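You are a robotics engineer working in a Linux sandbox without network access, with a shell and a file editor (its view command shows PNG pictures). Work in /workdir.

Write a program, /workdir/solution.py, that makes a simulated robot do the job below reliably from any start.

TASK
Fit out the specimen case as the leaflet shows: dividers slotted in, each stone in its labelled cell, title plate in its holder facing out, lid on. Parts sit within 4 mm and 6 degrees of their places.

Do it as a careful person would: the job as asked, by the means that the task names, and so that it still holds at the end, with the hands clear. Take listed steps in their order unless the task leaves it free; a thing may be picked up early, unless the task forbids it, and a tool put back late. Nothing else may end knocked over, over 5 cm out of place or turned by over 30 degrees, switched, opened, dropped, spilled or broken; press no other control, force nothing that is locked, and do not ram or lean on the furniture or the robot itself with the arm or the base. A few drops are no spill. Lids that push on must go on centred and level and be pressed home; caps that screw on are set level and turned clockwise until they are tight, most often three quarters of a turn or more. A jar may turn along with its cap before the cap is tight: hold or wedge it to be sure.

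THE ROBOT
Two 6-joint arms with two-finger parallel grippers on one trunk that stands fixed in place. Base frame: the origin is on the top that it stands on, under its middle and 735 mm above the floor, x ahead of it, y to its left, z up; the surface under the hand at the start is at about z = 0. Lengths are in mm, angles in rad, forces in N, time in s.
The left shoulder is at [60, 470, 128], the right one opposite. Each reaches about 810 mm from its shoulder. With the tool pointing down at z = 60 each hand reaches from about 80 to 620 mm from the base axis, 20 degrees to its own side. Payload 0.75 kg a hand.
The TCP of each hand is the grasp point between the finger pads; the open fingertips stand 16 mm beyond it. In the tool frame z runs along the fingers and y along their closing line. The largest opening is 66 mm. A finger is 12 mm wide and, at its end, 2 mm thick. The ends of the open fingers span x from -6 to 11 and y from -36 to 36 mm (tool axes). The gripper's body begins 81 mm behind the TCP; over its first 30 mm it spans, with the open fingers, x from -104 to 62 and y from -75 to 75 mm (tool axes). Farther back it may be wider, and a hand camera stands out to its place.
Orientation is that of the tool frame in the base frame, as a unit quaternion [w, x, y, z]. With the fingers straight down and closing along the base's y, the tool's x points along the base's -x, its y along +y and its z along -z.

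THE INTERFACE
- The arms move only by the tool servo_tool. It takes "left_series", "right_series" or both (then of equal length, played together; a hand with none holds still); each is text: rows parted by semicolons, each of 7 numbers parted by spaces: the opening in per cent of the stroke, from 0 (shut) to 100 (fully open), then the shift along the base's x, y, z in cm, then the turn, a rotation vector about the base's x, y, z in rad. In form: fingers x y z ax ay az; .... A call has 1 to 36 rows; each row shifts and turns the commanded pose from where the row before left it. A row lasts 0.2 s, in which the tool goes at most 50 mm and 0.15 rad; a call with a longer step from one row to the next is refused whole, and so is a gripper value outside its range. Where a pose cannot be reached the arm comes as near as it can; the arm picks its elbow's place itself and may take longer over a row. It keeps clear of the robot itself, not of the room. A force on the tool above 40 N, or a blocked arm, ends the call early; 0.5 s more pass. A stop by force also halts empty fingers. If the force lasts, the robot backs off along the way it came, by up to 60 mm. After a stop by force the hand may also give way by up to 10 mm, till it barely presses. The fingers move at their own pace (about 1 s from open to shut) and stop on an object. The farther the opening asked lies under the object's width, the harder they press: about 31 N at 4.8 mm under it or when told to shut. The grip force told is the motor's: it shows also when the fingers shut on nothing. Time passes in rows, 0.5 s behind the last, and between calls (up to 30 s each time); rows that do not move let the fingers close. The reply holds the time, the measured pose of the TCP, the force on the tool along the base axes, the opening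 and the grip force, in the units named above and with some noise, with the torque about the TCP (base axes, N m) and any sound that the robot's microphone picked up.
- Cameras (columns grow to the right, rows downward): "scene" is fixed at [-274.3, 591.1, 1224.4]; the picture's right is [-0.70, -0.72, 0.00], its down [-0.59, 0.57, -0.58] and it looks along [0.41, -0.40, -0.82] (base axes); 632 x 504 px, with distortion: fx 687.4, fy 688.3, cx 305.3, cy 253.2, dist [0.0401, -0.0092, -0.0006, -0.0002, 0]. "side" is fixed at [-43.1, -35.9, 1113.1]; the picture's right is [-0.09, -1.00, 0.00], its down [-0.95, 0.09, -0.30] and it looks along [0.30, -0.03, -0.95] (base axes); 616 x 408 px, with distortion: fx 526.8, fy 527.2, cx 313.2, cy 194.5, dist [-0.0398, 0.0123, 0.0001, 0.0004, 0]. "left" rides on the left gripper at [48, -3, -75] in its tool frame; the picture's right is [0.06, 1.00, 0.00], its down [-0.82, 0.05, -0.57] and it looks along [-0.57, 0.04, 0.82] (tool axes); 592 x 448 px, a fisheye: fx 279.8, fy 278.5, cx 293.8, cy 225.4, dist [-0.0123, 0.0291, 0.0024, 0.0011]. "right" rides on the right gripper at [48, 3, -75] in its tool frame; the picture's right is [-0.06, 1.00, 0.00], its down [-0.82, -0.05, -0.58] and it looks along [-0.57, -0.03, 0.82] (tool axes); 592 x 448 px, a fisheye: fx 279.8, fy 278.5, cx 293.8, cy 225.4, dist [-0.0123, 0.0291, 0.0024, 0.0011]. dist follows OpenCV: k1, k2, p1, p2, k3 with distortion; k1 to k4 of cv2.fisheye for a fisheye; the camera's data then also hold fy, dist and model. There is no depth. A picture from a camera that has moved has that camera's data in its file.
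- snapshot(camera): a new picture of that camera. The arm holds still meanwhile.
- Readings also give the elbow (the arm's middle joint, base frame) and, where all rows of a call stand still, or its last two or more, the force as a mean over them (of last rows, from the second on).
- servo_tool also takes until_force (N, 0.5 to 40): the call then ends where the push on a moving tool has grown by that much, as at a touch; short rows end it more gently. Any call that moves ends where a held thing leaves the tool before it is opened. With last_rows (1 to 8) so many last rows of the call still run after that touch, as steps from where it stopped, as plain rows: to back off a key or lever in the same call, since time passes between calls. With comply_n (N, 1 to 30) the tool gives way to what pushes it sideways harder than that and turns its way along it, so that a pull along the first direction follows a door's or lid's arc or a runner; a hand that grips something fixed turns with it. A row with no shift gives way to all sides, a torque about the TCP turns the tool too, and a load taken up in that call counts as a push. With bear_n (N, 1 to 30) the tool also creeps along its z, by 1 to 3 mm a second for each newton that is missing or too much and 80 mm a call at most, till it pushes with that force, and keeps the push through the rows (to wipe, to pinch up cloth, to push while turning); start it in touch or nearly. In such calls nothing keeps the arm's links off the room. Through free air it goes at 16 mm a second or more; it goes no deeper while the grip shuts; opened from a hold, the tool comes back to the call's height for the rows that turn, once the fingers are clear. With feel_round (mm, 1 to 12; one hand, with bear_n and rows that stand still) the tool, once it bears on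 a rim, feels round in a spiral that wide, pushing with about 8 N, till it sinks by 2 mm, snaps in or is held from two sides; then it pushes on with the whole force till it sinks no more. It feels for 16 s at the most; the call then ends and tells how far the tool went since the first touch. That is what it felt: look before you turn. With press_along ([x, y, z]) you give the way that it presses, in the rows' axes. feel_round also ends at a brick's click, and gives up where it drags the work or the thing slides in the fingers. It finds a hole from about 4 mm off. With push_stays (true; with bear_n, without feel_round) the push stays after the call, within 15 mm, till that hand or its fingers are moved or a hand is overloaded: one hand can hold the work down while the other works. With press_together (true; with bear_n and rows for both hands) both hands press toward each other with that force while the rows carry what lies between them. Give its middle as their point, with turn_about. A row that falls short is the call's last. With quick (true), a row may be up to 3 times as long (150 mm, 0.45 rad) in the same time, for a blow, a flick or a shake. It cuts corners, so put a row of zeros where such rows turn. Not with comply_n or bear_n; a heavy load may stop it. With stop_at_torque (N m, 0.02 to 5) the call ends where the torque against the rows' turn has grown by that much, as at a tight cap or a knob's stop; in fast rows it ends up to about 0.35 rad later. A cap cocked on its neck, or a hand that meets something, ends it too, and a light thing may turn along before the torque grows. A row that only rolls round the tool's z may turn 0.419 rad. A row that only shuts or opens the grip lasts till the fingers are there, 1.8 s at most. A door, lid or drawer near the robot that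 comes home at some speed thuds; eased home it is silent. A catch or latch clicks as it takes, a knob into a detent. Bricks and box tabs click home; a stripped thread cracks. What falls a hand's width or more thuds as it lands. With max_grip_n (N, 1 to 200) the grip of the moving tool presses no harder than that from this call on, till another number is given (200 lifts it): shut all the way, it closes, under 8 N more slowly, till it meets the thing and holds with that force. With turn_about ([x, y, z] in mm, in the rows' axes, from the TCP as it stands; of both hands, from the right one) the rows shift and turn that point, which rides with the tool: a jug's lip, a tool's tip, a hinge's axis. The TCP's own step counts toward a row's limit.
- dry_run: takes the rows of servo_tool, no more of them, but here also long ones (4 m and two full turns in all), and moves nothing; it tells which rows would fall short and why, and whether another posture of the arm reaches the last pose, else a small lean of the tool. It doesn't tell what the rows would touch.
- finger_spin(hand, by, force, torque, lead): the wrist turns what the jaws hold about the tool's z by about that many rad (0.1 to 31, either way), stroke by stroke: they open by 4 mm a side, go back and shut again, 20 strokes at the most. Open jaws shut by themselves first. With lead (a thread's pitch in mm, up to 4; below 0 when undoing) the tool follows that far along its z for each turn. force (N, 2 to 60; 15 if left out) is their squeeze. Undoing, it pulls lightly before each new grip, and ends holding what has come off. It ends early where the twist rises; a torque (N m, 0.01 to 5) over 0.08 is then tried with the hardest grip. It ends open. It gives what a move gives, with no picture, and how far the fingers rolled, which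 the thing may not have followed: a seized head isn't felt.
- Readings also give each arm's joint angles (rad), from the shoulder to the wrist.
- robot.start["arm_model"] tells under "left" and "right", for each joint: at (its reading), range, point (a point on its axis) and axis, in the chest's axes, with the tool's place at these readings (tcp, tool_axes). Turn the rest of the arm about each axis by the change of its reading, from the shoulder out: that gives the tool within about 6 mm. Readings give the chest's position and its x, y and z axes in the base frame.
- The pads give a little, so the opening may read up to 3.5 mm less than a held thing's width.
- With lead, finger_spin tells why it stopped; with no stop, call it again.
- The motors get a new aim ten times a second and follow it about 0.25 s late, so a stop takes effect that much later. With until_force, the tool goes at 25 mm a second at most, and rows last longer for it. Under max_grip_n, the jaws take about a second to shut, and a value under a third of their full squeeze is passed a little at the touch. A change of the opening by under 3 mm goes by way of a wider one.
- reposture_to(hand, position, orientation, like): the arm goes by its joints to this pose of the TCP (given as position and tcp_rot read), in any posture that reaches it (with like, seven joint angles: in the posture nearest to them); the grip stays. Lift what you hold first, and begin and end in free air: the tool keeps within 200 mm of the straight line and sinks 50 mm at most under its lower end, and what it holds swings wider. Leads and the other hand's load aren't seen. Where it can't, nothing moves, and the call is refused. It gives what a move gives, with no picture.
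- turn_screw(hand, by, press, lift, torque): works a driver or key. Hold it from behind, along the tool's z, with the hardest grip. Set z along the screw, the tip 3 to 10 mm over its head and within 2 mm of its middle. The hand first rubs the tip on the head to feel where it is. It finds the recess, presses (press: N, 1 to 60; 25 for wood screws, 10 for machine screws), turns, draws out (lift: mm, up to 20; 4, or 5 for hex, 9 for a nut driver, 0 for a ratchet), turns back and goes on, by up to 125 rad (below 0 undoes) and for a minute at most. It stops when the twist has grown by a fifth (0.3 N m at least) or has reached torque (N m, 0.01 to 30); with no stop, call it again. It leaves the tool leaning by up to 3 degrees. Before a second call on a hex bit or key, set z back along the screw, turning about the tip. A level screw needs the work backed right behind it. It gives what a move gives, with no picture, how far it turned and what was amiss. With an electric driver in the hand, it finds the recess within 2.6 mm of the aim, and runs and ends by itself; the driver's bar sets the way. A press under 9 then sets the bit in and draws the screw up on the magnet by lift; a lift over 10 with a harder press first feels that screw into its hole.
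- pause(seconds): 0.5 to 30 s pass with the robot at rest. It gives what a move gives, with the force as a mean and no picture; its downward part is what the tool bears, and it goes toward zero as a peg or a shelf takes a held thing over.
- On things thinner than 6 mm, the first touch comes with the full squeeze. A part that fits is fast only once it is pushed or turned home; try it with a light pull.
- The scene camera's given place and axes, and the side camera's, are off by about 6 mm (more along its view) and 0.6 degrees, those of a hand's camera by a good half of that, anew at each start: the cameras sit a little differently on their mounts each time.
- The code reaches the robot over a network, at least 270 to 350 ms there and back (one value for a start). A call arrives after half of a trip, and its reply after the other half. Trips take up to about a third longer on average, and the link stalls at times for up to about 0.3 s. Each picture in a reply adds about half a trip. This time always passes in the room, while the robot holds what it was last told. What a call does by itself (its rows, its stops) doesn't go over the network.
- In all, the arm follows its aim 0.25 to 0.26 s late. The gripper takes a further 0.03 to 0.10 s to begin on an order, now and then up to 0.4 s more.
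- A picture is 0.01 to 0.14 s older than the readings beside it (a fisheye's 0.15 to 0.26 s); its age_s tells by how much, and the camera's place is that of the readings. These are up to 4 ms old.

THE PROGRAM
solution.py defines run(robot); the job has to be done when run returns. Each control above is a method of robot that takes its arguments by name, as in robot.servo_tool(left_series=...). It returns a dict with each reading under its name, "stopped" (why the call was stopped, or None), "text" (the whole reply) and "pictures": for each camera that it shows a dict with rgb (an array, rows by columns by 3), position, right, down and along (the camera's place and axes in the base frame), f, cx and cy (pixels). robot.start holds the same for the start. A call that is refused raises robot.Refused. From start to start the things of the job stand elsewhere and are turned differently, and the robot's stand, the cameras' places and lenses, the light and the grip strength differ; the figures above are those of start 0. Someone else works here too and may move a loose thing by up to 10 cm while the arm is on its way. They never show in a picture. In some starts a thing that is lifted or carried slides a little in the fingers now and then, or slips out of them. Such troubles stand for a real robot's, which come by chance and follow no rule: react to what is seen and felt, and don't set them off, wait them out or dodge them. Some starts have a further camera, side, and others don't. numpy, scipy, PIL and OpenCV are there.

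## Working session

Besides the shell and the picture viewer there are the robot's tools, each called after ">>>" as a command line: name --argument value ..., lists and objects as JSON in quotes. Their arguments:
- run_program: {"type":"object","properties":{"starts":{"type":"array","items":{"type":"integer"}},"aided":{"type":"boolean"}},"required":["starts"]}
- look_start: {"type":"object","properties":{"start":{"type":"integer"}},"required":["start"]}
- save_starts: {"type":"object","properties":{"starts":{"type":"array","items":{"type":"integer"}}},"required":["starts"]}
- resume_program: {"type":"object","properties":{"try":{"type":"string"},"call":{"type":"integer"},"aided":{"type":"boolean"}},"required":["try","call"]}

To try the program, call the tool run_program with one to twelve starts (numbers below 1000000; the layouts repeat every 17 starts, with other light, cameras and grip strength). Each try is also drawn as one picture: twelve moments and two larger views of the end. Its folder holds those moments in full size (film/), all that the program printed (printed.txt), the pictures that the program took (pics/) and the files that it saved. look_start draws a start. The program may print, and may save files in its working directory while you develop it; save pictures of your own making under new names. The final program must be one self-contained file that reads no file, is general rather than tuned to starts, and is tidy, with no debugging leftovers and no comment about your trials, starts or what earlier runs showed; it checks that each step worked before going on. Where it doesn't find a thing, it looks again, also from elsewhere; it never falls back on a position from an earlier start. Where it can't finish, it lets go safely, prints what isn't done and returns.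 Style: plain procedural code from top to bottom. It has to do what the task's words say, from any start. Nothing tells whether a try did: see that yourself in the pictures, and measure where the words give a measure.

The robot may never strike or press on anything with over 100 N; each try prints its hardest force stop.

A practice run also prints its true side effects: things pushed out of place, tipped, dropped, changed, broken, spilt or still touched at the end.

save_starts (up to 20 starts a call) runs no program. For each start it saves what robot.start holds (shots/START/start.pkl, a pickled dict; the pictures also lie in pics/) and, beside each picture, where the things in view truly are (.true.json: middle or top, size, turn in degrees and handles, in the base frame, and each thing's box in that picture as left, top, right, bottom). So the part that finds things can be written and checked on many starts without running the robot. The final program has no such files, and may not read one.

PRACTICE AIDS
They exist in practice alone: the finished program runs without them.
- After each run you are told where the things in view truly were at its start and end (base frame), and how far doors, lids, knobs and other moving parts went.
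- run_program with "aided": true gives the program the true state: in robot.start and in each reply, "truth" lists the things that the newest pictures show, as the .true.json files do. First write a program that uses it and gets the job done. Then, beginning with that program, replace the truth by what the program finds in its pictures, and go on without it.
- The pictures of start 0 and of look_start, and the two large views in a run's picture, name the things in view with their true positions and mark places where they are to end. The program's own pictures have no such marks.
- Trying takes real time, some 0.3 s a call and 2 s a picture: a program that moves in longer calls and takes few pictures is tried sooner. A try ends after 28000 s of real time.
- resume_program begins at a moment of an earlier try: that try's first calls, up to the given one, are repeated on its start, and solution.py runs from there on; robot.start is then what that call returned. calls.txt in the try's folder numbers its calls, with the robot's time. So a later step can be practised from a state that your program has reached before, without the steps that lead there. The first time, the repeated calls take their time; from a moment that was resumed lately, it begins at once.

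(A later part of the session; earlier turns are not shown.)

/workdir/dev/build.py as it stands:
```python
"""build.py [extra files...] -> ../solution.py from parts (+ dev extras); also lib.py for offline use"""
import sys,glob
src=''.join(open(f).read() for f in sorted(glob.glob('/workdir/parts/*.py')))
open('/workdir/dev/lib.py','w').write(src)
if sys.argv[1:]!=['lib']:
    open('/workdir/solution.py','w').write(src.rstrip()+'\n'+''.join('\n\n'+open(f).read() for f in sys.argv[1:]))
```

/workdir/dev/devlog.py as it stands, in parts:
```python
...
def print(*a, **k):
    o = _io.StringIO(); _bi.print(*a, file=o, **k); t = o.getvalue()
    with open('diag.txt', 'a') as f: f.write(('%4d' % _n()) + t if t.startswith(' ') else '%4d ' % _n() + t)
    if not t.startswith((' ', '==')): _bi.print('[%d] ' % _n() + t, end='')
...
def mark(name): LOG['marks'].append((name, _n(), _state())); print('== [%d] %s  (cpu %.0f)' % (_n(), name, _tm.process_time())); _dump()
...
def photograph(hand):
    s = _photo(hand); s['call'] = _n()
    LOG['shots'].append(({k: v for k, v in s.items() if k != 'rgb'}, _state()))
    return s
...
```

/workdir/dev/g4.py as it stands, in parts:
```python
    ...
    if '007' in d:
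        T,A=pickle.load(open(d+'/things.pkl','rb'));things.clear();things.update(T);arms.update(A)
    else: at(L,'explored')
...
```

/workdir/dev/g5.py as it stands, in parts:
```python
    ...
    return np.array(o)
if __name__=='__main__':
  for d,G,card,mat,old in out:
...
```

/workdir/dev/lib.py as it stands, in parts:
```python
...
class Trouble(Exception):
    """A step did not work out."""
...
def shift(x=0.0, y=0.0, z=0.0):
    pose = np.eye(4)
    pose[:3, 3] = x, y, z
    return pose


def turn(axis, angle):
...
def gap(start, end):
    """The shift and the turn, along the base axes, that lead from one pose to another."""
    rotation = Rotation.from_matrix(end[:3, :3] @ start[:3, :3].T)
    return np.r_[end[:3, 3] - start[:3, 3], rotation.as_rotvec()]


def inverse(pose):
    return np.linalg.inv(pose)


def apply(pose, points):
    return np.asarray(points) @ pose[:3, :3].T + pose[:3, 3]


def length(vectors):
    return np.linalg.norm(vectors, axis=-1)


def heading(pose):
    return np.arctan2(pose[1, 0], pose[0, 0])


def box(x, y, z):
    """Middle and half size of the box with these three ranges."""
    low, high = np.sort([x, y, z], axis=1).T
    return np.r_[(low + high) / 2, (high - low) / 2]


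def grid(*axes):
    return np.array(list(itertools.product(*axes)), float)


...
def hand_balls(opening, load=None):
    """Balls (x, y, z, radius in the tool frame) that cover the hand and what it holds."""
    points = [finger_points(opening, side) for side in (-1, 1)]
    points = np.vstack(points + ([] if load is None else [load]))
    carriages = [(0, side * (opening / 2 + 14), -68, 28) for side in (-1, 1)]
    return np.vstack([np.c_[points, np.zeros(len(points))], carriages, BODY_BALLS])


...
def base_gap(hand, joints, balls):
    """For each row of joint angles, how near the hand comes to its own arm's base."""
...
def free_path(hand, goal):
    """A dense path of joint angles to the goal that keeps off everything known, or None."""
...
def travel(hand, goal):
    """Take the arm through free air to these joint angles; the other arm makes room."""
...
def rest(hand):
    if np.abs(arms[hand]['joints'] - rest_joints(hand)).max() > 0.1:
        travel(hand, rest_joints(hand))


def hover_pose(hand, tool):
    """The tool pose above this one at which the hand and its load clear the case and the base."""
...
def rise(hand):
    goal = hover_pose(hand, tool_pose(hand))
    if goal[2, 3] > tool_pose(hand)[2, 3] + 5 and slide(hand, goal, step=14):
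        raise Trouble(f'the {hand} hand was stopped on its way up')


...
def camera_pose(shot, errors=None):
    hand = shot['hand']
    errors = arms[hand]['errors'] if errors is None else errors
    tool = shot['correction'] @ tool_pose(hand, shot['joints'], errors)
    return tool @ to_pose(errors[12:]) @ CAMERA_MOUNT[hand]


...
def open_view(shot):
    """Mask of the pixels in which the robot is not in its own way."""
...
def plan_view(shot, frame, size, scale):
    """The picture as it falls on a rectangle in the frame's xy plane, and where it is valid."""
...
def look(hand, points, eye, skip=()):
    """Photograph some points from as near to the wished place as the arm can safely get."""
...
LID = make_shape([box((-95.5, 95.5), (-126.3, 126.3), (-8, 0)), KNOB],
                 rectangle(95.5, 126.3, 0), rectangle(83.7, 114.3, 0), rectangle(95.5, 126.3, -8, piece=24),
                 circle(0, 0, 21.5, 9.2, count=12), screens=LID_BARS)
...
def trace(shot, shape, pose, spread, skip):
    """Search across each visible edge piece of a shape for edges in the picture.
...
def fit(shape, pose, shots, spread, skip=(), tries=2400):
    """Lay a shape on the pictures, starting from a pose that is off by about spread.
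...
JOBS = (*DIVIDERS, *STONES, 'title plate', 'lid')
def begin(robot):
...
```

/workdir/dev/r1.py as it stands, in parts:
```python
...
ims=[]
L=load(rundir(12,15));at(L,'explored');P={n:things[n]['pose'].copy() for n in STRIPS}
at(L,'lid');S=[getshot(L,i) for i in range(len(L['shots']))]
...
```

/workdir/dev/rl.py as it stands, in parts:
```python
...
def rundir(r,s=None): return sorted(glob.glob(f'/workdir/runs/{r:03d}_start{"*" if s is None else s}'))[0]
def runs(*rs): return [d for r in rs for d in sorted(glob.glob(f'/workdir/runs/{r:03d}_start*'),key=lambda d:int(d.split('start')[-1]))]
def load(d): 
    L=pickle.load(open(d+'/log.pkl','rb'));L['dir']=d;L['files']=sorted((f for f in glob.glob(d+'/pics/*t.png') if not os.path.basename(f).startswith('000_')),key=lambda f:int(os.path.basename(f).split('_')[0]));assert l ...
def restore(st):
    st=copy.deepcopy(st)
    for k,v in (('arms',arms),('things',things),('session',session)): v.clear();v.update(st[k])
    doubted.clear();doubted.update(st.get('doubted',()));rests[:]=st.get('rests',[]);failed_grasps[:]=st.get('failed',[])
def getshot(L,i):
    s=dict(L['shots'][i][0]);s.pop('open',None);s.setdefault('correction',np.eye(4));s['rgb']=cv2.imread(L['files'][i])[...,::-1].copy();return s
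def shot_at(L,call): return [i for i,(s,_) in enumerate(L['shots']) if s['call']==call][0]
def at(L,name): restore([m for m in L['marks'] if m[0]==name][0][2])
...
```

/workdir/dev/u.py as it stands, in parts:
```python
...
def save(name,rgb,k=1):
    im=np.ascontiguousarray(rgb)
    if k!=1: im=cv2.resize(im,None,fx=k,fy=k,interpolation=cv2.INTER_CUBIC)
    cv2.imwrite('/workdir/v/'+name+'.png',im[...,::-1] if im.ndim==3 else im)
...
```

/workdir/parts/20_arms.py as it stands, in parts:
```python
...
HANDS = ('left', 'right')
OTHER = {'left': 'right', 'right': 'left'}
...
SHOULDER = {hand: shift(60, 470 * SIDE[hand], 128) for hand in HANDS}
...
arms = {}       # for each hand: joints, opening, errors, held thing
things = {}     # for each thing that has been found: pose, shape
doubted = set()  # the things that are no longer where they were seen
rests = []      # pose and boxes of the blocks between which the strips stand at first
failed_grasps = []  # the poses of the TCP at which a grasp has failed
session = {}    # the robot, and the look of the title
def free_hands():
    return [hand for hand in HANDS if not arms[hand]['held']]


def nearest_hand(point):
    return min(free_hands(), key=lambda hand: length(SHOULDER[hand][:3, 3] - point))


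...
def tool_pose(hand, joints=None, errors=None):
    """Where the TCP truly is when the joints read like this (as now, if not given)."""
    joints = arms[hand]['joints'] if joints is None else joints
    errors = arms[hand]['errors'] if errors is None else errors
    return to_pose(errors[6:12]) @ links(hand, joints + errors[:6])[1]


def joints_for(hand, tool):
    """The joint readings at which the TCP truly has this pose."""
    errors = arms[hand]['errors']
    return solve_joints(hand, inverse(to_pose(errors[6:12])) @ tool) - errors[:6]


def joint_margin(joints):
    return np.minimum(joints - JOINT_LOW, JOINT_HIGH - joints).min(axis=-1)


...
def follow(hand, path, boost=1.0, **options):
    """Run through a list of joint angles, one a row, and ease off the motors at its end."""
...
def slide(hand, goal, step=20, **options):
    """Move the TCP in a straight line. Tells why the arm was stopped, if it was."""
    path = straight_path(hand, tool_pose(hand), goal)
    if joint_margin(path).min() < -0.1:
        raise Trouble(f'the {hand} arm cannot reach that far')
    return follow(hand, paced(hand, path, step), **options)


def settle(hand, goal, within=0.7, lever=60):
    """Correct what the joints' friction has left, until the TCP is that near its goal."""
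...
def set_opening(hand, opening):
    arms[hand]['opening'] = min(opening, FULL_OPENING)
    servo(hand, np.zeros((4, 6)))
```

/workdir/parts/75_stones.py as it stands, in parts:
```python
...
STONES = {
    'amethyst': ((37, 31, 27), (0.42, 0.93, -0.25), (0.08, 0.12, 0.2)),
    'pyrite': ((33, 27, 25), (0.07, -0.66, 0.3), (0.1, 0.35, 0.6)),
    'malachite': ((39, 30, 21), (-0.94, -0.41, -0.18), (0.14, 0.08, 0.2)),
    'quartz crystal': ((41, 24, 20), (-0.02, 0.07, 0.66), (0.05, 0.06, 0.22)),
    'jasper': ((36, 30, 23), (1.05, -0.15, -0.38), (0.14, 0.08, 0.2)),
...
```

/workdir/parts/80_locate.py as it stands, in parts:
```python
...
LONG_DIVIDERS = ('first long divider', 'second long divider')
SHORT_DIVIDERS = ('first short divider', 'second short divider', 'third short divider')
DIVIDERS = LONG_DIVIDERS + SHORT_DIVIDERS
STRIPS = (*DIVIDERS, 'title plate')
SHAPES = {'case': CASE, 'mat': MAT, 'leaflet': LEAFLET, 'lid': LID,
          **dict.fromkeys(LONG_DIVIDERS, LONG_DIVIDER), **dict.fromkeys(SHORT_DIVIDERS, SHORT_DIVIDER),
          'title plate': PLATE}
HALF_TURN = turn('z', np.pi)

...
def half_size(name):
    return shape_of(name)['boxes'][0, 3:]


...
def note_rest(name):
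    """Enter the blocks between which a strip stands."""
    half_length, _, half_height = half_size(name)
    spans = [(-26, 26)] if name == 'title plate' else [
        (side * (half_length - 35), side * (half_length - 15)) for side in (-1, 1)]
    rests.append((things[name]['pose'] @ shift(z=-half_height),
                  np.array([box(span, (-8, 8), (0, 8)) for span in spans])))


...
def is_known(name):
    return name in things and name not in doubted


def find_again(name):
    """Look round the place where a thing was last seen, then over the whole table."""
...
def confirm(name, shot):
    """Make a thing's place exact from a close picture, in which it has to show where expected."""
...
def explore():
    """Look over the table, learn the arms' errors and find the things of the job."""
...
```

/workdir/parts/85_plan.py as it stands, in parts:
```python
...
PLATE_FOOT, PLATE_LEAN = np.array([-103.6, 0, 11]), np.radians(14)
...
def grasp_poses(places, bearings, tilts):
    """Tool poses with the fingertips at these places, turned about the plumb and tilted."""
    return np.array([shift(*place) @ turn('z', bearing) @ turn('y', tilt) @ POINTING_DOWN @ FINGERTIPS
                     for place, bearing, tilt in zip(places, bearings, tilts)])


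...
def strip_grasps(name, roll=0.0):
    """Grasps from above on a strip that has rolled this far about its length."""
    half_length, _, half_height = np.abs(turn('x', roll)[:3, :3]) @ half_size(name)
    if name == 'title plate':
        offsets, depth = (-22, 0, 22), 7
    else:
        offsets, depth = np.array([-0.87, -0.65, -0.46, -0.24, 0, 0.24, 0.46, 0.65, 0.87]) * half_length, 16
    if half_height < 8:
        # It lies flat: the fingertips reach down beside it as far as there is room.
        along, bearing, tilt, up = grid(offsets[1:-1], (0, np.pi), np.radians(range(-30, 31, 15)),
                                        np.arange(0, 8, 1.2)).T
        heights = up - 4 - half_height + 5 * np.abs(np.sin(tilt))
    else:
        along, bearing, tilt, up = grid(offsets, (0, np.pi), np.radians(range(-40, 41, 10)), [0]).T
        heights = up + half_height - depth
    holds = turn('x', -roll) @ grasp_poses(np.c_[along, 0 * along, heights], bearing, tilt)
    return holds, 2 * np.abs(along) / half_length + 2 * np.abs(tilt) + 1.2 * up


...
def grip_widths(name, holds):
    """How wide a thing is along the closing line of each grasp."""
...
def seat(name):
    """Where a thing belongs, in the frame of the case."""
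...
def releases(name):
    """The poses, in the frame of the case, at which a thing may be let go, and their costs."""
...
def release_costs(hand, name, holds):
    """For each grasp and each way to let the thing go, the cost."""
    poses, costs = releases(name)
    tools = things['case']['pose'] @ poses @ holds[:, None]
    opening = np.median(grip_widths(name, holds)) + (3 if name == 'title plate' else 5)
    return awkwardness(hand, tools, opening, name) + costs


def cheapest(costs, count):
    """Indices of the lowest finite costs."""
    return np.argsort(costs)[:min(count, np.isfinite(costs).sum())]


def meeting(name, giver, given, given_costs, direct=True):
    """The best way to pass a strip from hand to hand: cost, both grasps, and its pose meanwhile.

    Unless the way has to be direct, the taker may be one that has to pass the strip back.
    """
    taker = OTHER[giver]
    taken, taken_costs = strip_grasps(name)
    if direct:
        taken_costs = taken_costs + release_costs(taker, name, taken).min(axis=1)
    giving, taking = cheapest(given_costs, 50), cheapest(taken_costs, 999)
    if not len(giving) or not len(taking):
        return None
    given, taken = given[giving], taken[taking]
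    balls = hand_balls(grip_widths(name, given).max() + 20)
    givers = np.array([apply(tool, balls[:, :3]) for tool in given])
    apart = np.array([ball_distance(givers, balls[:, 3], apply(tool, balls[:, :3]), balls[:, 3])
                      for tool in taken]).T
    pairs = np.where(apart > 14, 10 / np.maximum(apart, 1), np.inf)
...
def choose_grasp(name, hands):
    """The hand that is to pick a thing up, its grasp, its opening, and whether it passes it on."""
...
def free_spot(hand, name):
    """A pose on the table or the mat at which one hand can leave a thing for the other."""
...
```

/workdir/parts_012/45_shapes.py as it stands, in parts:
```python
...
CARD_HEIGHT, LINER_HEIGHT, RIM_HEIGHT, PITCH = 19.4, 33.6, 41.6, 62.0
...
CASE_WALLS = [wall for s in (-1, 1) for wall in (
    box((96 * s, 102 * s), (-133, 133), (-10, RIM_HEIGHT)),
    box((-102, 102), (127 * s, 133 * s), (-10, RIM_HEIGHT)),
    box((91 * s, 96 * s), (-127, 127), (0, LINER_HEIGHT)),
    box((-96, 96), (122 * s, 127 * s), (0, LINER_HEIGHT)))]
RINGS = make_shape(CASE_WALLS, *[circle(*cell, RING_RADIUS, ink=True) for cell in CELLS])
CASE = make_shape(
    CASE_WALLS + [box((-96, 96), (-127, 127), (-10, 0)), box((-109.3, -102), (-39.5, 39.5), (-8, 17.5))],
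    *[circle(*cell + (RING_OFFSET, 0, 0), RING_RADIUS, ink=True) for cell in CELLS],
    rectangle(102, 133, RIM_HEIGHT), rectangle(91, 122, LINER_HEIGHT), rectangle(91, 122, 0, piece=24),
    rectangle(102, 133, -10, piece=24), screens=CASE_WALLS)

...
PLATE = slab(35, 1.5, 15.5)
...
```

```bash
cd /workdir; python - <<'EOF'
p='parts/85_plan.py';s=open(p).read()
s=s.replace('''        heights = up - 4 - half_height + 5 * np.abs(np.sin(tilt))
    else:
        along, bearing, tilt, up = grid(offsets, (0, np.pi), np.radians(range(-40, 41, 10)), [0]).T
        heights = up + half_height - depth
    holds = turn('x', -roll) @ grasp_poses(np.c_[along, 0 * along, heights], bearing, tilt)
    return holds, 2 * np.abs(along) / half_length + 2 * np.abs(tilt) + 1.2 * up
''','''        heights, shallow = up - 4 - half_height + 5 * np.abs(np.sin(tilt)), 1.2 * up
    else:
        along, bearing, tilt, up = grid(offsets, (0, np.pi), np.radians(range(-40, 41, 10)), (0, 0.25)).T
        heights, shallow = half_height - min(depth, 2 * half_height - 3) * (1 - up), 6 * up
    holds = turn('x', -roll) @ grasp_poses(np.c_[along, 0 * along, heights], bearing, tilt)
    return holds, 2 * np.abs(along) / half_length + 2 * np.abs(tilt) + shallow
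''')
s=s.replace("giving, taking = cheapest(given_costs, 50), cheapest(taken_costs, 999)","giving, taking = cheapest(given_costs, 50), cheapest(taken_costs, 120)")
open(p,'w').write(s)
p='parts/80_locate.py';s=open(p).read()
s=s.replace("box(span, (-8, 8), (0, 8))","box(span, (-14, 14), (0, 9.8))")
open(p,'w').write(s)
p='parts/45_shapes.py';s=open(p).read()
s=s.replace('''RINGS = make_shape''','''HOLDER_POSTS = [post for s in (-1, 1) for post in (
    box((-109.3, -107.3), (29.5 * s, 39.5 * s), (-8, 17.5)),
    box((-109.3, -102), (36.3 * s, 39.5 * s), (-8, 17.5)))]
RINGS = make_shape''')
s=s.replace("screens=CASE_WALLS)","screens=CASE_WALLS + HOLDER_POSTS)")
open(p,'w').write(s)
EOF
cat > parts/90_steps.py <<'EOF'
# --------------------------------------------------------------------------
# Taking hold, passing on and letting go
# --------------------------------------------------------------------------

def go(hand, goal, step=14, within=None):
    """Slide the TCP to a pose; with within, correct it until it is that near."""
    if slide(hand, goal, step):
        raise Trouble(f'the {hand} hand met something on its way')
    if within:
        settle(hand, goal, within)


def carry(hand, pose, step=14, within=None):
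    """Slide the thing in a hand to a pose."""
    go(hand, pose @ inverse(arms[hand]['in_hand']), step, within)


def guide(hand, poses):
    """Lead the thing in a hand through some poses, one a row."""
    if follow(hand, joints_for(hand, np.array(poses) @ inverse(arms[hand]['in_hand']))):
        raise Trouble(f'the {hand} hand met something on its way')


def hover(hand, tool):
    travel(hand, joints_for(hand, hover_pose(hand, tool)))


def take_hold(hand, name):
    """Close the fingers on a thing, which they draw to their middle."""
    arm = arms[hand]
    in_hand = inverse(tool_pose(hand)) @ things[name]['pose']
    width, opening = grip_widths(name, inverse(in_hand)), arm['opening']
    set_opening(hand, 0)
    print('   grip', hand, name, round(width, 1), arm['width'])
    if not (1 if name in STRIPS else width / 2) < arm['width'] < 1.35 * width + 4:
        doubted.add(name)
        failed_grasps.append(tool_pose(hand))
        set_opening(hand, opening)
        raise Trouble(f'the fingers did not close on the {name}')
    if name in STRIPS:
        along, across = in_hand[:3, 0] * (1, 0, 1), in_hand[:3, 1]
        if arm['width'] < 8:
            across = across * (0, 1, 0)
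        axes = np.array([along, np.cross(np.cross(along, across), along), np.cross(along, across)])
        in_hand[:3, :3] = axes.T / length(axes)
    in_hand[1, 3] = 0
    arm.update(held=name, in_hand=in_hand, grip=arm['width'])


def let_go(hand, gap_width):
    arms[hand]['held'] = None
    set_opening(hand, arms[hand]['grip'] + gap_width)


def front_view(pose):
    """Photograph the side of the title plate that is to face out, when the plate has this pose."""
    points = apply(pose, grid((-35, 0, 35), [-2], (-8, 15)))
    eye = apply(pose, (0, -95, 105))
    return look(nearest_hand(eye), points, eye, ['title plate'])


def title_ink(shot):
    face = things['title plate']['pose'] @ shift(y=-1.5) @ turn('x', np.pi / 2)
    image = np.log(plan_view(shot, face, (58, 18), 0.5)[0].sum(axis=2) + 20)
    return cv2.morphologyEx(cv2.GaussianBlur(image, (0, 0), 1), cv2.MORPH_BLACKHAT, np.ones((17, 17)))


def title_turn(shot):
    """The turn that the title plate's frame needs to have the title upright on its -y side."""
    ink = title_ink(shot)
    print('   title', ink.mean(axis=1)[::3].round(2))
    if np.median(ink[12:24].max(axis=0)) < 0.08:
        return HALF_TURN
    title = session.setdefault('title', ink[6:-6, 4:-4])
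    upright, overturned = (cv2.matchTemplate(view, title, cv2.TM_CCOEFF_NORMED).max()
                           for view in (ink, np.flip(ink).copy()))
    print('   title match', round(upright, 2), round(overturned, 2))
    return OVERTURN if overturned > upright + 0.1 else np.eye(4)


def face_plate():
    """Look at the title plate's nearer side, to learn which of its sides bears the title."""
    plate = things['title plate']
    if plate['pose'][:3, 1] @ plate['pose'][:3, 3] < 0:
        plate['pose'] = plate['pose'] @ HALF_TURN
    shot = front_view(plate['pose'])
    confirm('title plate', shot)
    plate['pose'] = plate['pose'] @ title_turn(shot)


def pick_up(name):
    """Pick a thing up after a close look. Tells the hand, and whether it is to pass the thing on."""
    if name == 'title plate' and 'title' not in session:
        face_plate()
    hand, hold, opening, passing = choose_grasp(name, HANDS)
    for _ in range(3):
        arms[hand]['opening'] = opening
        hover(hand, things[name]['pose'] @ hold)
        before = things[name]['pose']
        confirm(name, photograph(hand))
        if length(gap(before, things[name]['pose'])[:3]) < 10:
            break
    if name in STONES:
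        _, hold, arms[hand]['opening'], passing = choose_grasp(name, [hand])
    goal = things[name]['pose'] @ hold
    if length(gap(tool_pose(hand), goal)[3:]) > 0.1:
        hover(hand, goal)
    if name in STRIPS and grip_widths(name, hold) > 20:
        goal = shift(z=-1.5) @ goal
    go(hand, goal, within=1.6)
    print('   at grasp', (gap(goal, tool_pose(hand)) * [1, 1, 1, 57, 57, 57]).round(1))
    if length(gap(goal, tool_pose(hand))[:3]) > 6:
        failed_grasps.append(goal)
        raise Trouble(f'the {hand} hand does not get down to the {name}')
    take_hold(hand, name)
    rise(hand)
    return hand, passing


def hand_over(giver):
    """Pass a strip to the other hand in the air."""
    name, taker = arms[giver]['held'], OTHER[giver]
    hold = inverse(arms[giver]['in_hand'])[None]
    way = meeting(name, giver, hold, np.zeros(1)) or meeting(name, giver, hold, np.zeros(1), direct=False)
    if way is None:
        raise Trouble(f'the {name} cannot be passed on')
    _, given, taken, pose = way
    travel(giver, joints_for(giver, pose @ given))
    arms[taker]['opening'] = 24
    travel(taker, joints_for(taker, things[name]['pose'] @ taken @ shift(z=-50)))
    sight_held(giver, [photograph(taker)])
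    go(taker, things[name]['pose'] @ taken, within=1.0)
    arms[giver]['held'] = None
    try:
        take_hold(taker, name)
    except Trouble:
        arms[giver]['held'] = name
        doubted.discard(name)
        go(taker, tool_pose(taker) @ shift(z=-50))
        raise
    let_go(giver, 20)
    go(giver, tool_pose(giver) @ shift(z=-50))


def set_aside(hand):
    """Leave a thing where the other hand can fetch it."""
    pose = free_spot(hand, arms[hand]['held'])
    hover(hand, pose @ inverse(arms[hand]['in_hand']))
    carry(hand, pose)
    let_go(hand, 16)
    rise(hand)


# --------------------------------------------------------------------------
# Putting things into the case
# --------------------------------------------------------------------------

def in_case(pose, up=0.0):
    return things['case']['pose'] @ shift(z=up) @ pose


def offset_from(pose, name):
    """How far a thing is from a pose given in the case's frame, along the case's axes."""
    return gap(pose, inverse(things['case']['pose']) @ things[name]['pose'])


def aligned(shot):
    """The picture, with its camera moved so that the case shows exactly where it is known to be."""
    open_view(shot)
    pose, quality = fit(CASE, things['case']['pose'], [shot], (2, 2, 1.5, 0.3, 0.3, 0.5), ['case'])
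    print('   aligned', round(quality, 2), (gap(things['case']['pose'], pose) * [1, 1, 1, 57, 57, 57]).round(1))
    if quality < 0.42:
        doubted.add('case')
        raise Trouble('the case is not where it was')
    return shot | {'correction': things['case']['pose'] @ inverse(pose)}


def set_in_hand(hand, pose):
    things[arms[hand]['held']]['pose'] = pose
    arms[hand]['in_hand'] = inverse(tool_pose(hand)) @ pose


def sight_held(hand, shots, spread=(4, 1.5, 3, 1, 2, 0.7)):
    """Learn from pictures how a thing sits in the hand."""
    name = arms[hand]['held']
    thing = things[name]
    for wider in (1, 2.5):
        pose, quality = fit(thing['shape'], thing['pose'], shots, np.multiply(spread, wider), [name])
        print('   held by', hand, 'seen by', [shot['hand'] for shot in shots], round(quality, 2), (gap(np.eye(4), inverse(thing['pose']) @ pose) * [1, 1, 1, 57, 57, 57]).round(1))
        if quality > 0.4:
            return set_in_hand(hand, pose)
    raise Trouble(f'the {name} is not seen well in the hand')


def jiggle(hand, pose, swing):
    """Lower the thing in a hand to a pose, in small circles so that it finds its way in."""
    way = gap(pose, things[arms[hand]['held']]['pose'])[:3]
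    left = np.linspace(1, 0, 3 + 6 * max(2, round(length(way) / 8)))[1:]
    angles = np.arange(len(left)) * np.pi / 3
    sway = np.c_[np.sin(angles), -np.cos(angles)] @ pose[:3, :2].T * swing
    sway[-2:] = 0
    guide(hand, [shift(*offset) @ pose for offset in np.outer(left, way) + sway])


def side_view(hand, name, pose):
    """Let a hand photograph the face of a strip at this pose, from the side that suits the hand."""
    half = half_size(name)
    points = apply(pose, grid(np.linspace(-1, 1, 7) * half[0], [0], [half[2]]))
    eyes = [pose[:3, 3] + side * pose[:3, 1] * (90 + half[0] / 2) + (0, 0, 90 + half[0] / 2) for side in (-1, 1)]
    if name == 'title plate':
        return look(hand, points, eyes[0], [name])
    return look(hand, points, min(eyes, key=lambda eye: length(eye - SHOULDER[hand][:3, 3])), [name])


def end_heights(name, pose):
    """How far the two ends of a strip are above those of a pose in the case."""
    ends = np.outer((-1, 1), half_size(name) * (1, 0, 0))
    return apply(inverse(things['case']['pose']) @ things[name]['pose'], ends)[:, 2] - apply(pose, ends)[:, 2]


def insert_divider(hand, name, release, shot):
    observer = OTHER[hand]
    side = aligned(side_view(observer, name, in_case(release, 35)))
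    sight_held(hand, [shot, side], (4, 0.6, 3, 0.3, 3, 0.5))
    carry(hand, in_case(release, RIM_HEIGHT + 2), within=1.0)
    print('   at 44', (offset_from(release, name) * [1, 1, 1, 57, 57, 57]).round(1))
    for up, limit, swing in ((20, 30, 1.2), (-2, 3.5, 0.8)):
        jiggle(hand, in_case(release, up), swing)
        print('   at', up, (offset_from(release, name) * [1, 1, 1, 57, 57, 57]).round(1))
        sight_held(hand, [aligned(photograph(observer))], (2, 0, 3, 0, 2.5, 0))
        print('   ends', end_heights(name, release).round(1))
        if end_heights(name, release).max() > limit:
            raise Trouble(f'the {name} does not go into its slots')
    let_go(hand, 14)
    rise(hand)
    return aligned(photograph(observer))


def insert_stone(hand, name, release, shot):
    carry(hand, in_case(release, 28), within=1.6)
    carry(hand, in_case(release), step=8)
    print('   at', (offset_from(release, name) * [1, 1, 1, 57, 57, 57]).round(1), release[2, 3] - seat(name)[2, 3])
    let_go(hand, 8)
    rise(hand)
    return aligned(photograph(hand))


# The way of the title plate's left lower corner into the holder: down along the case's wall,
# sideways against the holder's post, and level. Each row: x, y, z, and the plate's tip.
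PLATE_WAY = np.array([(-4, -2.5, 14, 0.12), (0.8, -2.5, 10, 0.12), (0.8, -2.5, 2.5, 0.12),
                      (0.8, 2.3, 2.5, 0.12), (0.8, 2.3, 2.5, 0), (0.8, 0.8, -0.5, 0)])


def plate_poses(release, rows):
    corner = PLATE_FOOT + (0, 35, 0)
    return [in_case(shift(*corner + row[:3]) @ turn('x', -row[3]) @ shift(*-corner) @ release) for row in rows]


def insert_plate(hand, name, release, shot):
    observer = OTHER[hand]
    side = aligned(side_view(observer, name, in_case(release, 10)))
    sight_held(hand, [shot, side], (2, 0.4, 2, 0.5, 3, 0.5))
    if not np.allclose(flip := title_turn(side), np.eye(4)):
        set_in_hand(hand, things[name]['pose'] @ flip)
        raise Trouble(f'the {name} is the wrong way round in the hand')
    carry(hand, plate_poses(release, [PLATE_WAY[0] + (-4, 0, 22, 0)])[0])
    carry(hand, plate_poses(release, PLATE_WAY)[0], within=1.0)
    confirm('case', photograph(hand))
    legs = [np.linspace(start, end, 6)[1:] for start, end in zip(PLATE_WAY, PLATE_WAY[1:])]
    guide(hand, plate_poses(release, np.vstack(legs)))
    print('   at end', (offset_from(release, name) * [1, 1, 1, 57, 57, 57]).round(1))
    sight_held(hand, [aligned(photograph(hand)), aligned(photograph(observer))], (1.5, 0.7, 2, 1.5, 6, 0.7))
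    print('   ends', end_heights(name, release).round(1), (offset_from(release, name) * [1, 1, 1, 57, 57, 57]).round(1))
    if end_heights(name, release).max() > 3.5:
        go(hand, shift(z=12) @ tool_pose(hand), step=4)
        raise Trouble(f'the {name} does not go into its holder')
    let_go(hand, 5)
    go(hand, shift(z=20) @ tool_pose(hand) @ shift(z=-10))
    rise(hand)
    return aligned(front_view(in_case(seat(name))))


def insert_lid(hand, name, release, shot):
    sight_held(hand, [shot], (1.5, 1.5, 1.5, 1.5, 1.5, 1.5))
    carry(hand, in_case(release, 11), within=0.9)
    print('   at 11', (offset_from(release, name) * [1, 1, 1, 57, 57, 57]).round(1))
    jiggle(hand, in_case(release, -3), 0.8)
    print('   at -3', (offset_from(release, name) * [1, 1, 1, 57, 57, 57]).round(1))
    let_go(hand, 20)
    go(hand, shift(z=50) @ tool_pose(hand))
    return aligned(photograph(hand))


def check_seat(name, shot):
    """See whether a thing that was let go sits in its place."""
    thing = things[name]
    if name in STONES:
        thing['seat'] = seat(name)
    else:
        place = min((seat(name), seat(name) @ HALF_TURN), key=lambda pose: length(offset_from(pose, name)[3:]))
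        thing['pose'], quality = fit(thing['shape'], in_case(place), [shot], (1, 1, 3, 1, 1.5, 0.5), [name])
        print('   seat', round(quality, 2), (offset_from(place, name) * [1, 1, 1, 57, 57, 57]).round(1))
        if name == 'title plate':
            title_turn(shot)
        thing['seat'] = place
    thing['pose'] = in_case(thing['seat'])


def deliver(hand, name):
    """Bring the thing in a hand to its place. Tells whether that hand could reach it."""
    hold = inverse(arms[hand]['in_hand'])
    costs = release_costs(hand, name, hold[None])[0]
    if not np.isfinite(costs).any():
        return False
    release = releases(name)[0][costs.argmin()]
    hover(hand, in_case(release) @ hold)
    shot = photograph(hand)
    confirm('case', shot)
    insert = (insert_stone if name in STONES else insert_divider if name in DIVIDERS
              else insert_lid if name == 'lid' else insert_plate)
    check_seat(name, insert(hand, name, release, shot))
    return True


def advance(name):
    """Do the next thing that it takes to get a thing into its place."""
    for missing in ('case', name):
        if not is_known(missing):
            find_again(missing)
    hand, passing = next(((hand, False) for hand in HANDS if arms[hand]['held'] == name), None) or pick_up(name)
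    if passing or not deliver(hand, name):
        hand_over(hand) if name in STRIPS else set_aside(hand)


def put_in_place(name):
    for _ in range(8):
        try:
            for hand in HANDS:
                rise(hand)
            advance(name)
        except Trouble as trouble:
            print(f'{name}: {trouble}')
        if 'seat' in things.get(name, {}):
            return True
    return False


EOF
sed -i "s/^HALF_TURN = turn('z', np.pi)/HALF_TURN, OVERTURN = turn('z', np.pi), turn('y', np.pi)/" parts/80_locate.py
cd dev; python build.py lib; cat > k4.py <<'EOF'
from rl import *
import re
tiles=[]
for d in runs(11,12):
    L=load(d);ms={m[0]:m for m in L['marks']};session.pop('title',None);T=None
    if 'title plate' not in ms: continue
    c0=ms['carnelian'][1]
    print(d[-12:])
    for line in open(d+'/diag.txt'):
        c=int(line[:4]) if line[:4].strip().isdigit() else 0
        if c>c0 and c<=ms['title plate'][1] and (line[4:].startswith('   title') or ("seen by" in line and ',' in line and 0)):
            i=shot_at(L,c);restore(L['shots'][i][1]);s=getshot(L,i)
            if T is not None: session['title']=T
            P=things['title plate']['pose']
            if T is not None: P=in_case(seat('title plate'));s=aligned(s)
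            things['title plate']['pose'],q=fit(PLATE,P,[s],(2,1,2,0,1,.7),['title plate'])
            title_turn(s);T=session.get('title');ink=title_ink(s);print('    ',np.median(ink[12:24].max(axis=0)))
            F=things['title plate']['pose']@shift(y=-1.5)@turn('x',np.pi/2)
            tiles+=[np.uint8(255*(plan_view(s,F,(76,36),.25)[0][::-1]/255)**.7)]
u.save('a',u.grid(tiles,5))
EOF
OMP_NUM_THREADS=1 python k4.py | grep -v aligned
```

```text
/011_start10
s/012_start3
   title [0.07 0.13 0.08 0.02 0.01 0.04 0.13 0.14 0.13 0.06 0.01 0.01]
   title match 1.0 0.49
     0.18948889
   title [0.12 0.09 0.05 0.04 0.04 0.03 0.04 0.04 0.04 0.03 0.05 0.05]
     0.07692814
   title [0.09 0.07 0.04 0.02 0.01 0.02 0.02 0.02 0.02 0.02 0.02 0.03]
     0.035889387
   title [0.05 0.04 0.03 0.02 0.02 0.03 0.02 0.02 0.02 0.02 0.05 0.08]
     0.041684628
   title [0.05 0.04 0.03 0.02 0.03 0.03 0.02 0.02 0.02 0.02 0.06 0.09]
     0.04270172
   title [0.05 0.05 0.04 0.03 0.04 0.03 0.03 0.03 0.03 0.03 0.06 0.09]
   title match 0.04 0.06
     0.081032276
   title [0.03 0.03 0.03 0.03 0.04 0.05 0.06 0.06 0.05 0.04 0.06 0.09]
     0.04429245
   title [0.06 0.05 0.04 0.03 0.04 0.04 0.03 0.04 0.04 0.04 0.06 0.08]
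     0.070672035
s/012_start6
   title [0.22 0.16 0.08 0.02 0.02 0.11 0.17 0.18 0.18 0.04 0.01 0.02]
   title match 1.0 0.59
     0.22379231
   title [0.08 0.06 0.04 0.03 0.02 0.04 0.22 0.25 0.24 0.13 0.02 0.02]
   title match 0.89 0.56
     0.28729558
s/012_start9
   title [0.09 0.12 0.05 0.01 0.01 0.06 0.13 0.15 0.16 0.08 0.01 0.01]
   title match 1.0 0.44
     0.1860733
   title [0.33 0.52 0.35 0.24 0.16 0.08 0.04 0.03 0.05 0.04 0.05 0.07]
     0.06665158
/012_start11
   title [0.04 0.15 0.11 0.04 0.02 0.03 0.11 0.15 0.15 0.11 0.02 0.01]
   title match 1.0 0.25
     0.17126203
   title [0.1  0.07 0.04 0.02 0.02 0.09 0.22 0.2  0.21 0.13 0.01 0.01]
   title match 0.75 0.37
     0.2633736
/012_start12
   title [0.12 0.12 0.06 0.   0.   0.08 0.14 0.16 0.15 0.05 0.   0.01]
   title match 1.0 0.48
     0.20838618
/012_start13
   title [0.15 0.12 0.06 0.01 0.01 0.08 0.17 0.18 0.17 0.06 0.01 0.01]
   title match 1.0 0.59
     0.2286861
   title [0.09 0.06 0.04 0.03 0.03 0.05 0.17 0.2  0.19 0.14 0.03 0.02]
   title match 0.88 0.49
     0.23247051
/012_start14
   title [0.12 0.1  0.05 0.02 0.01 0.07 0.16 0.16 0.17 0.08 0.01 0.01]
   title match 1.0 0.43
     0.20954275
   title [0.1  0.07 0.04 0.02 0.02 0.05 0.14 0.16 0.16 0.1  0.02 0.01]
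   title match 0.85 0.45
     0.19110131
/012_start15
   title [0.04 0.16 0.14 0.07 0.03 0.04 0.12 0.13 0.13 0.08 0.02 0.02]
   title match 1.0 0.26
     0.15866995
   title [0.28 0.32 0.25 0.18 0.13 0.09 0.06 0.04 0.04 0.03 0.04 0.07]
     0.04268098
/012_start16
   title [0.17 0.12 0.05 0.01 0.01 0.11 0.18 0.19 0.19 0.07 0.01 0.01]
   title match 1.0 0.47
     0.265898
```

View /workdir/v/a.png

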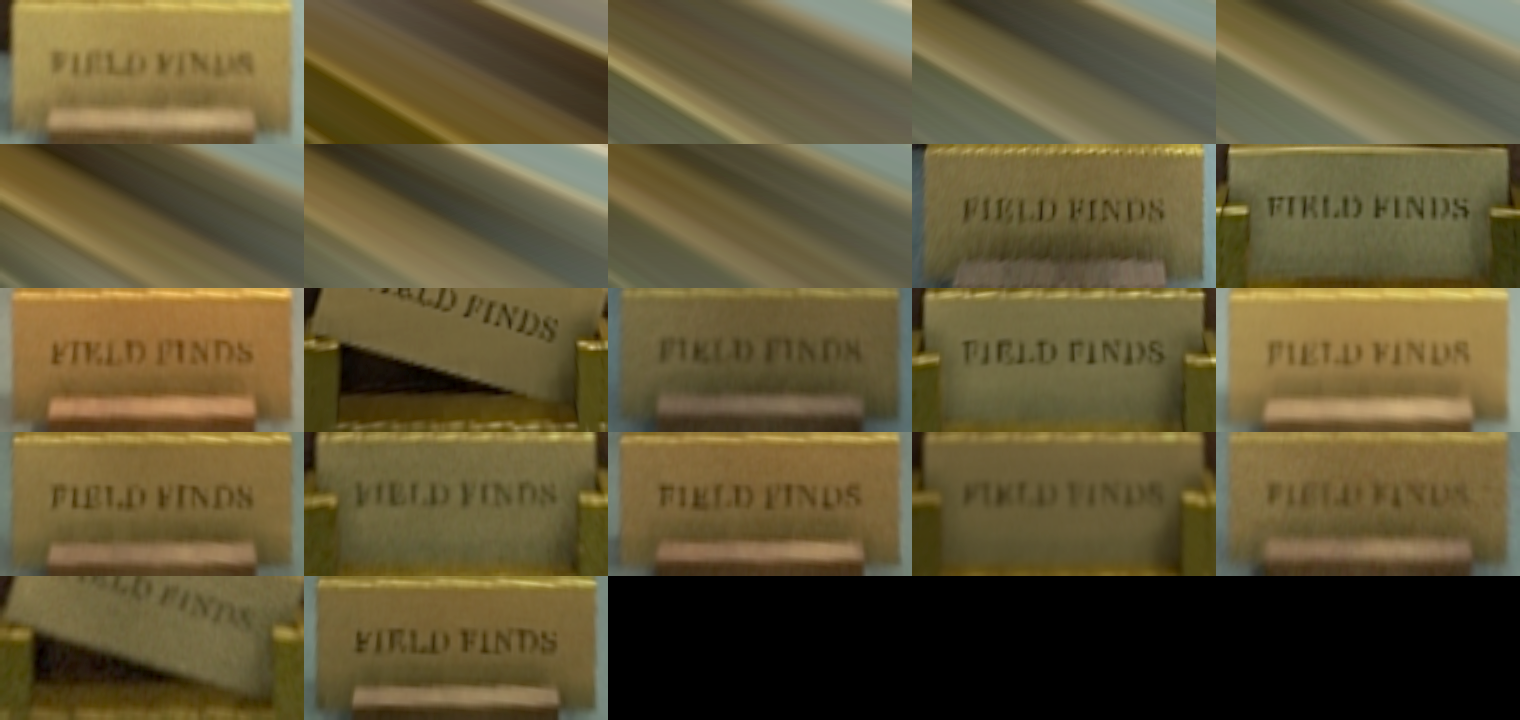

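```bash
cd /workdir; python - <<'EOF'
p='parts/90_steps.py';s=open(p).read()
s=s.replace('''    print('   title', ink.mean(axis=1)[::3].round(2))
    if np.median(ink[12:24].max(axis=0)) < 0.08:
        return HALF_TURN
    title = session.setdefault('title', ink[6:-6, 4:-4])
''','''    print('   title', np.median(ink[11:26].max(axis=0)).round(2))
    if np.median(ink[11:26].max(axis=0)) < 0.09:
        return HALF_TURN
    title = session.setdefault('title', ink[13:29, 4:-4])
''')
open(p,'w').write(s)
EOF
cd dev; python build.py lib; cat > mock.py <<'EOF'
"""ideal arms, perfect perception: exercises planning and travel"""
from rl import *
import sys,io,contextlib,traceback
N=dict(calls=0,rows=0,pics=0);LOOKS=[];NOTE=[]
def m_follow(hand,path,boost=1,**o):
    a=arms[hand];a['joints']=a['aimed']=np.array(path[-1]);N['calls']+=1+len(path)//33;N['rows']+=len(path)+3
    g=base_gap(hand,np.array(path),hand_balls(a['opening'] or a['width'])).min()
    if g<15: NOTE.append('base %.0f'%g)
    if not a['held']: a['width']=a['opening']
    if a['held']: things[a['held']]['pose']=tool_pose(hand)@a['in_hand']
def m_open(hand,o):
    a=arms[hand];a['opening']=min(o,66);N['calls']+=1;n=CUR[1];a['width']=a['opening'] if o else float(grip_widths(n,inverse(things[n]['pose'])@tool_pose(hand)))-.7
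    if not o: NOTE.append('%s%s'%(hand[0],np.round(np.r_[(inverse(things[n]['pose'])@tool_pose(hand)@[3,0,16,1])[0],np.degrees(np.arccos(-tool_pose(hand)[2,2]))]).astype(int)))
lib.title_turn=lambda s:np.eye(4)
def m_photo(hand):
    N['pics']+=1;s=dict(BASE[hand]);s['joints']=arms[hand]['joints'];s['arms']={n:(a['joints'],a['width']) for n,a in arms.items()};return s
def m_fit(shape,pose,shots,spread,skip=(),tries=0):
    t=trace(shots[0],shape,pose,np.full(6,1e-4),skip);n=0 if t is None else len(t['points'])
    LOOKS.append(('%s:%d'%([k for k,v in (('C',CASE),('L',LID),('P',PLATE),('D',shape)) if v is shape or len(v['edges'])==len(shape['edges'])][0],n)));return pose,.8
def m_outline(shot,m,*a,**k):
    o=dict(closed=1.5,middle=m,eye=camera_pose(shot)[:3,3],near=.9,widths=np.hypot(STONES[CUR[1]][0][0]*np.cos(np.arange(24)*np.pi/24-heading(things[CUR[1]]['pose'])),STONES[CUR[1]][0][1]*np.sin(np.arange(24)*np.pi/24-heading(things[CUR[1]]['pose']))),tone=np.array(STONES[CUR[1]][1]));return o
def m_seat(name,shot):
    things[name]['seat']=seat(name);things[name]['pose']=in_case(seat(name))
CUR=[0,None]
lib.follow,lib.set_opening,lib.photograph,lib.fit,lib.stone_outline,lib.check_seat=m_follow,m_open,m_photo,m_fit,m_outline,m_seat
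L=load(runs(7)[0]);BASE={h:getshot(L,i) for h,i in (('left',0),('right',8))}
def layout(k):
    if k in (0,1,2,4,5,7,8):
        T,A=pickle.load(open(runs(7)[k]+'/things.pkl','rb'));things.clear();things.update(T);arms.update(A);doubted.clear()
    else: at(load(rundir(11 if k==10 else 12,k)),'explored')
    for n in things:
        if n in SHAPES: things[n]['shape']=SHAPES[n]
    rests.clear();failed_grasps.clear()
    for n in filter(is_known,STRIPS): note_rest(n)
    for h in HANDS: arms[h]['aimed']=arms[h]['joints']
def play(jobs=JOBS,verbose=False):
    for k in N: N[k]=0
    t=time.time()
    for name in jobs:
        if name not in things: print('  missing',name);continue
        CUR[:]=0,name;o=io.StringIO();LOOKS.clear();NOTE.clear();c=N['calls']
        with contextlib.redirect_stdout(o): ok=put_in_place(name)
        bad=[l for l in o.getvalue().splitlines() if not l.startswith(' ')]
        if verbose or bad or not ok or any(int(l[2:])<14 for l in LOOKS) or any('base' in n for n in NOTE): print('  %-21s'%name,ok,N['calls']-c,*LOOKS,*NOTE,*dict.fromkeys(bad))
        if not ok:
            for a in arms.values(): a['held']=None
            m_seat(name,0)
    print('  ',N,round(time.time()-t),flush=True)
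if __name__=='__main__':
  for k in sys.argv[1:]:
    print('layout',k);layout(int(k));play(verbose=len(sys.argv)<3)
EOF
export OMP_NUM_THREADS=1; (timeout 560 python mock.py 12 0 2 3 9 11 13 16 > /tmp/m1.txt 2>&1 &) ; timeout 560 python mock.py 1 4 5 6 7 8 10 14 15 > /tmp/m2.txt 2>&1; sleep 5; cat /tmp/m1.txt /tmp/m2.txt
```

```text
layout 12
  amethyst              True 18 C:97 C:95 base 13 r[ 0 24] base 15 l[0 0]
  pyrite                True 11 C:78 C:91 base 11 r[ 0 36] base 13
   {'calls': 238, 'rows': 2677, 'pics': 82} 92
/workdir/dev/mock.py:13: RuntimeWarning: invalid value encountered in arccos
  if not o: NOTE.append('%s%s'%(hand[0],np.round(np.r_[(inverse(things[n]['pose'])@tool_pose(hand)@[3,0,16,1])[0],np.degrees(np.arccos(-tool_pose(hand)[2,2]))]).astype(int)))
/workdir/dev/mock.py:13: RuntimeWarning: invalid value encountered in cast
  if not o: NOTE.append('%s%s'%(hand[0],np.round(np.r_[(inverse(things[n]['pose'])@tool_pose(hand)@[3,0,16,1])[0],np.degrees(np.arccos(-tool_pose(hand)[2,2]))]).astype(int)))
layout 0
  missing sulphur
   {'calls': 194, 'rows': 2240, 'pics': 75} 60
layout 2
   {'calls': 225, 'rows': 2590, 'pics': 80} 82
layout 3
  title plate           True 14 P:29 P:27 C:48 C:86 P:18 C:33 C:31 C:84 P:12 C:80 r[22  0]
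   {'calls': 198, 'rows': 2318, 'pics': 77} 73
layout 9
   {'calls': 224, 'rows': 2532, 'pics': 80} 74
layout 11
   {'calls': 241, 'rows': 2748, 'pics': 82} 92
/workdir/dev/mock.py:13: RuntimeWarning: invalid value encountered in arccos
  if not o: NOTE.append('%s%s'%(hand[0],np.round(np.r_[(inverse(things[n]['pose'])@tool_pose(hand)@[3,0,16,1])[0],np.degrees(np.arccos(-tool_pose(hand)[2,2]))]).astype(int)))
/workdir/dev/mock.py:13: RuntimeWarning: invalid value encountered in cast
  if not o: NOTE.append('%s%s'%(hand[0],np.round(np.r_[(inverse(things[n]['pose'])@tool_pose(hand)@[3,0,16,1])[0],np.degrees(np.arccos(-tool_pose(hand)[2,2]))]).astype(int)))
layout 1
   {'calls': 243, 'rows': 2725, 'pics': 82} 95
layout 4
   {'calls': 232, 'rows': 2636, 'pics': 81} 83
layout 5
   {'calls': 231, 'rows': 2643, 'pics': 81} 102
layout 6
   {'calls': 220, 'rows': 2514, 'pics': 79} 83
layout 7
   {'calls': 242, 'rows': 2783, 'pics': 82} 93
layout 8
  missing rose quartz
   {'calls': 190, 'rows': 2177, 'pics': 74} 74
```

```bash
cd /workdir/dev; cat > x5.py <<'EOF'
def drop_looks(hand, middle, tag):
    middle = np.r_[middle[:2], 25]
    hand = nearest_hand(middle)
    calls = []
    for aside in ((0, 60), (0, -60), (-70, 0), (50, 0)):
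        try:
            calls.append(look(hand, middle + (*aside, 0), middle + (*aside, 270) + (-40, 0, 0), things)['call'])
        except Trouble as t: print('   look', t)
    LOG['notes'].append((tag, calls, middle))
    print('   drop', tag, calls, middle.round())


def drop(hand, name, where):
    if where != 'lift':
        hold = inverse(arms[hand]['in_hand'])
        goal = hover_pose(hand, tool_pose(hand))
        to = things['case']['pose'][:2, 3] - things[name]['pose'][:2, 3]
        for share in ((0.9, 0.8, 0.7, 0.6) if where == 'case' else (0.45, 0.3)):
            g = joints_for(hand, shift(*to * share, 20) @ turn('z', 0) @ goal @ turn('z', 0.35))
            if joint_margin(g) > 0.02 and free_path(hand, g) is not None:
                travel(hand, g); break
    middle = things[name]['pose'][:3, 3].copy()
    let_go(hand, 12); doubted.add(name)
    set_opening(hand, 40)
    drop_looks(hand, middle, name)


def run(robot):
    begin(robot)
    explore(); mark('explored')
    k = int(things['amethyst']['pose'][0, 3] + abs(things['jasper']['pose'][1, 3])) % 6 if is_known('amethyst') and is_known('jasper') else 0
    near = [n for n in STONES if is_known(n) and min(length(things[n]['pose'][:2, 3] - SHOULDER[h][:2, 3]) for h in HANDS) < 150]
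    print('near base', near, 'k', k)
    for name in near[:2]:
        put_in_place(name); mark(name)
    global let_go
    real_let_go, count = let_go, [0]
    def trial_let_go(hand, gap_width):
        if gap_width == 5 and count[0] < 2:
            count[0] += 1
            go(hand, shift(z=14) @ tool_pose(hand), step=4)
            raise Trouble('trial')
        real_let_go(hand, gap_width)
    let_go = trial_let_go
    if k % 3 == 0:
        try:
            hand, _ = pick_up('title plate'); drop(hand, 'title plate', 'lift')
        except Trouble as t: print(t)
    else:
        put_in_place('title plate')
    mark('title plate')
    let_go = real_let_go
    if free_hands() == list(HANDS):
        for name, where in zip((SHORT_DIVIDERS[0], LONG_DIVIDERS[0], SHORT_DIVIDERS[1], LONG_DIVIDERS[1]), np.roll(['lift', 'lift', 'way', 'lift', 'case', 'lift'], k)):
            try:
                for hand in HANDS: rise(hand)
                hand, _ = pick_up(name); drop(hand, name, where)
            except Trouble as t: print(name, t)
            mark(name)
    for hand in HANDS: rest(hand)
EOF
cat /tmp/m1.txt /tmp/m2.txt | grep -v -e Runtime -e NOTE | tail -12; export OMP_NUM_THREADS=1; python - <<'EOF'
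import cProfile,pstats,sys
sys.argv=['x']
from mock import *
layout(14)
cProfile.run('play()','/tmp/prof')
pstats.Stats('/tmp/prof').sort_stats('cumtime').print_stats(28)
EOF
```

```text
   {'calls': 243, 'rows': 2725, 'pics': 82} 95
layout 4
   {'calls': 232, 'rows': 2636, 'pics': 81} 83
layout 5
   {'calls': 231, 'rows': 2643, 'pics': 81} 102
layout 6
   {'calls': 220, 'rows': 2514, 'pics': 79} 83
layout 7
   {'calls': 242, 'rows': 2783, 'pics': 82} 93
layout 8
  missing rose quartz
   {'calls': 190, 'rows': 2177, 'pics': 74} 74
   {'calls': 243, 'rows': 2839, 'pics': 82} 95
Wed Dec 23 18:16:17 2026    /tmp/prof

         8904723 function calls (8903801 primitive calls) in 95.385 seconds

   Ordered by: cumulative time
   List reduced from 406 to 28 due to restriction <28>

   ncalls  tottime  percall  cumtime  percall filename:lineno(function)
        1    0.000    0.000   95.385   95.385 {built-in method builtins.exec}
        1    0.000    0.000   95.385   95.385 <string>:1(<module>)
        1    0.001    0.001   95.385   95.385 /workdir/dev/mock.py:36(play)
       19    0.000    0.000   95.384    5.020 /workdir/dev/lib.py:1937(put_in_place)
       24    0.000    0.000   95.348    3.973 /workdir/dev/lib.py:1927(advance)
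     2183   14.522    0.007   87.008    0.040 /workdir/dev/lib.py:341(clearance)
       23    0.002    0.000   83.076    3.612 /workdir/dev/lib.py:1693(pick_up)
      357    0.116    0.000   79.730    0.223 /workdir/dev/lib.py:1480(awkwardness)
       39    0.011    0.000   79.322    2.034 /workdir/dev/lib.py:1552(choose_grasp)
      164    0.016    0.000   58.673    0.358 /workdir/dev/lib.py:1497(release_costs)
   435813   54.845    0.000   54.845    0.000 {method 'reduce' of 'numpy.ufunc' objects}
   197859    0.103    0.000   46.585    0.000 {method 'max' of 'numpy.ndarray' objects}
    62084    4.540    0.000   21.117    0.000 /workdir/dev/lib.py:328(box_distance)
    65737    1.142    0.000   18.492    0.000 /workdir/dev/lib.py:323(depth_outside)
       90    0.017    0.000    9.710    0.108 /workdir/dev/lib.py:382(free_path)
       19    0.001    0.000    9.313    0.490 /workdir/dev/lib.py:1911(deliver)
    80025    0.118    0.000    8.310    0.000 /workdir/dev/lib.py:57(length)
    85555    7.797    0.000    7.808    0.000 /workdir/dev/lib.py:53(apply)
       59    0.003    0.000    7.470    0.127 /workdir/dev/lib.py:414(travel)
       49    0.000    0.000    6.535    0.133 /workdir/dev/lib.py:1626(hover)
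     3653    1.147    0.000    6.268    0.002 /workdir/dev/lib.py:332(base_gap)
        8    0.006    0.001    5.386    0.673 /workdir/dev/lib.py:565(look)
        6    0.000    0.000    4.806    0.801 /workdir/dev/lib.py:1807(side_view)
        5    0.000    0.000    4.335    0.867 /workdir/dev/lib.py:1823(insert_divider)
     1407    1.026    0.001    2.697    0.002 /workdir/dev/lib.py:366(ball_distance)
        4    0.061    0.015    2.500    0.625 /workdir/dev/lib.py:1510(meeting)
```

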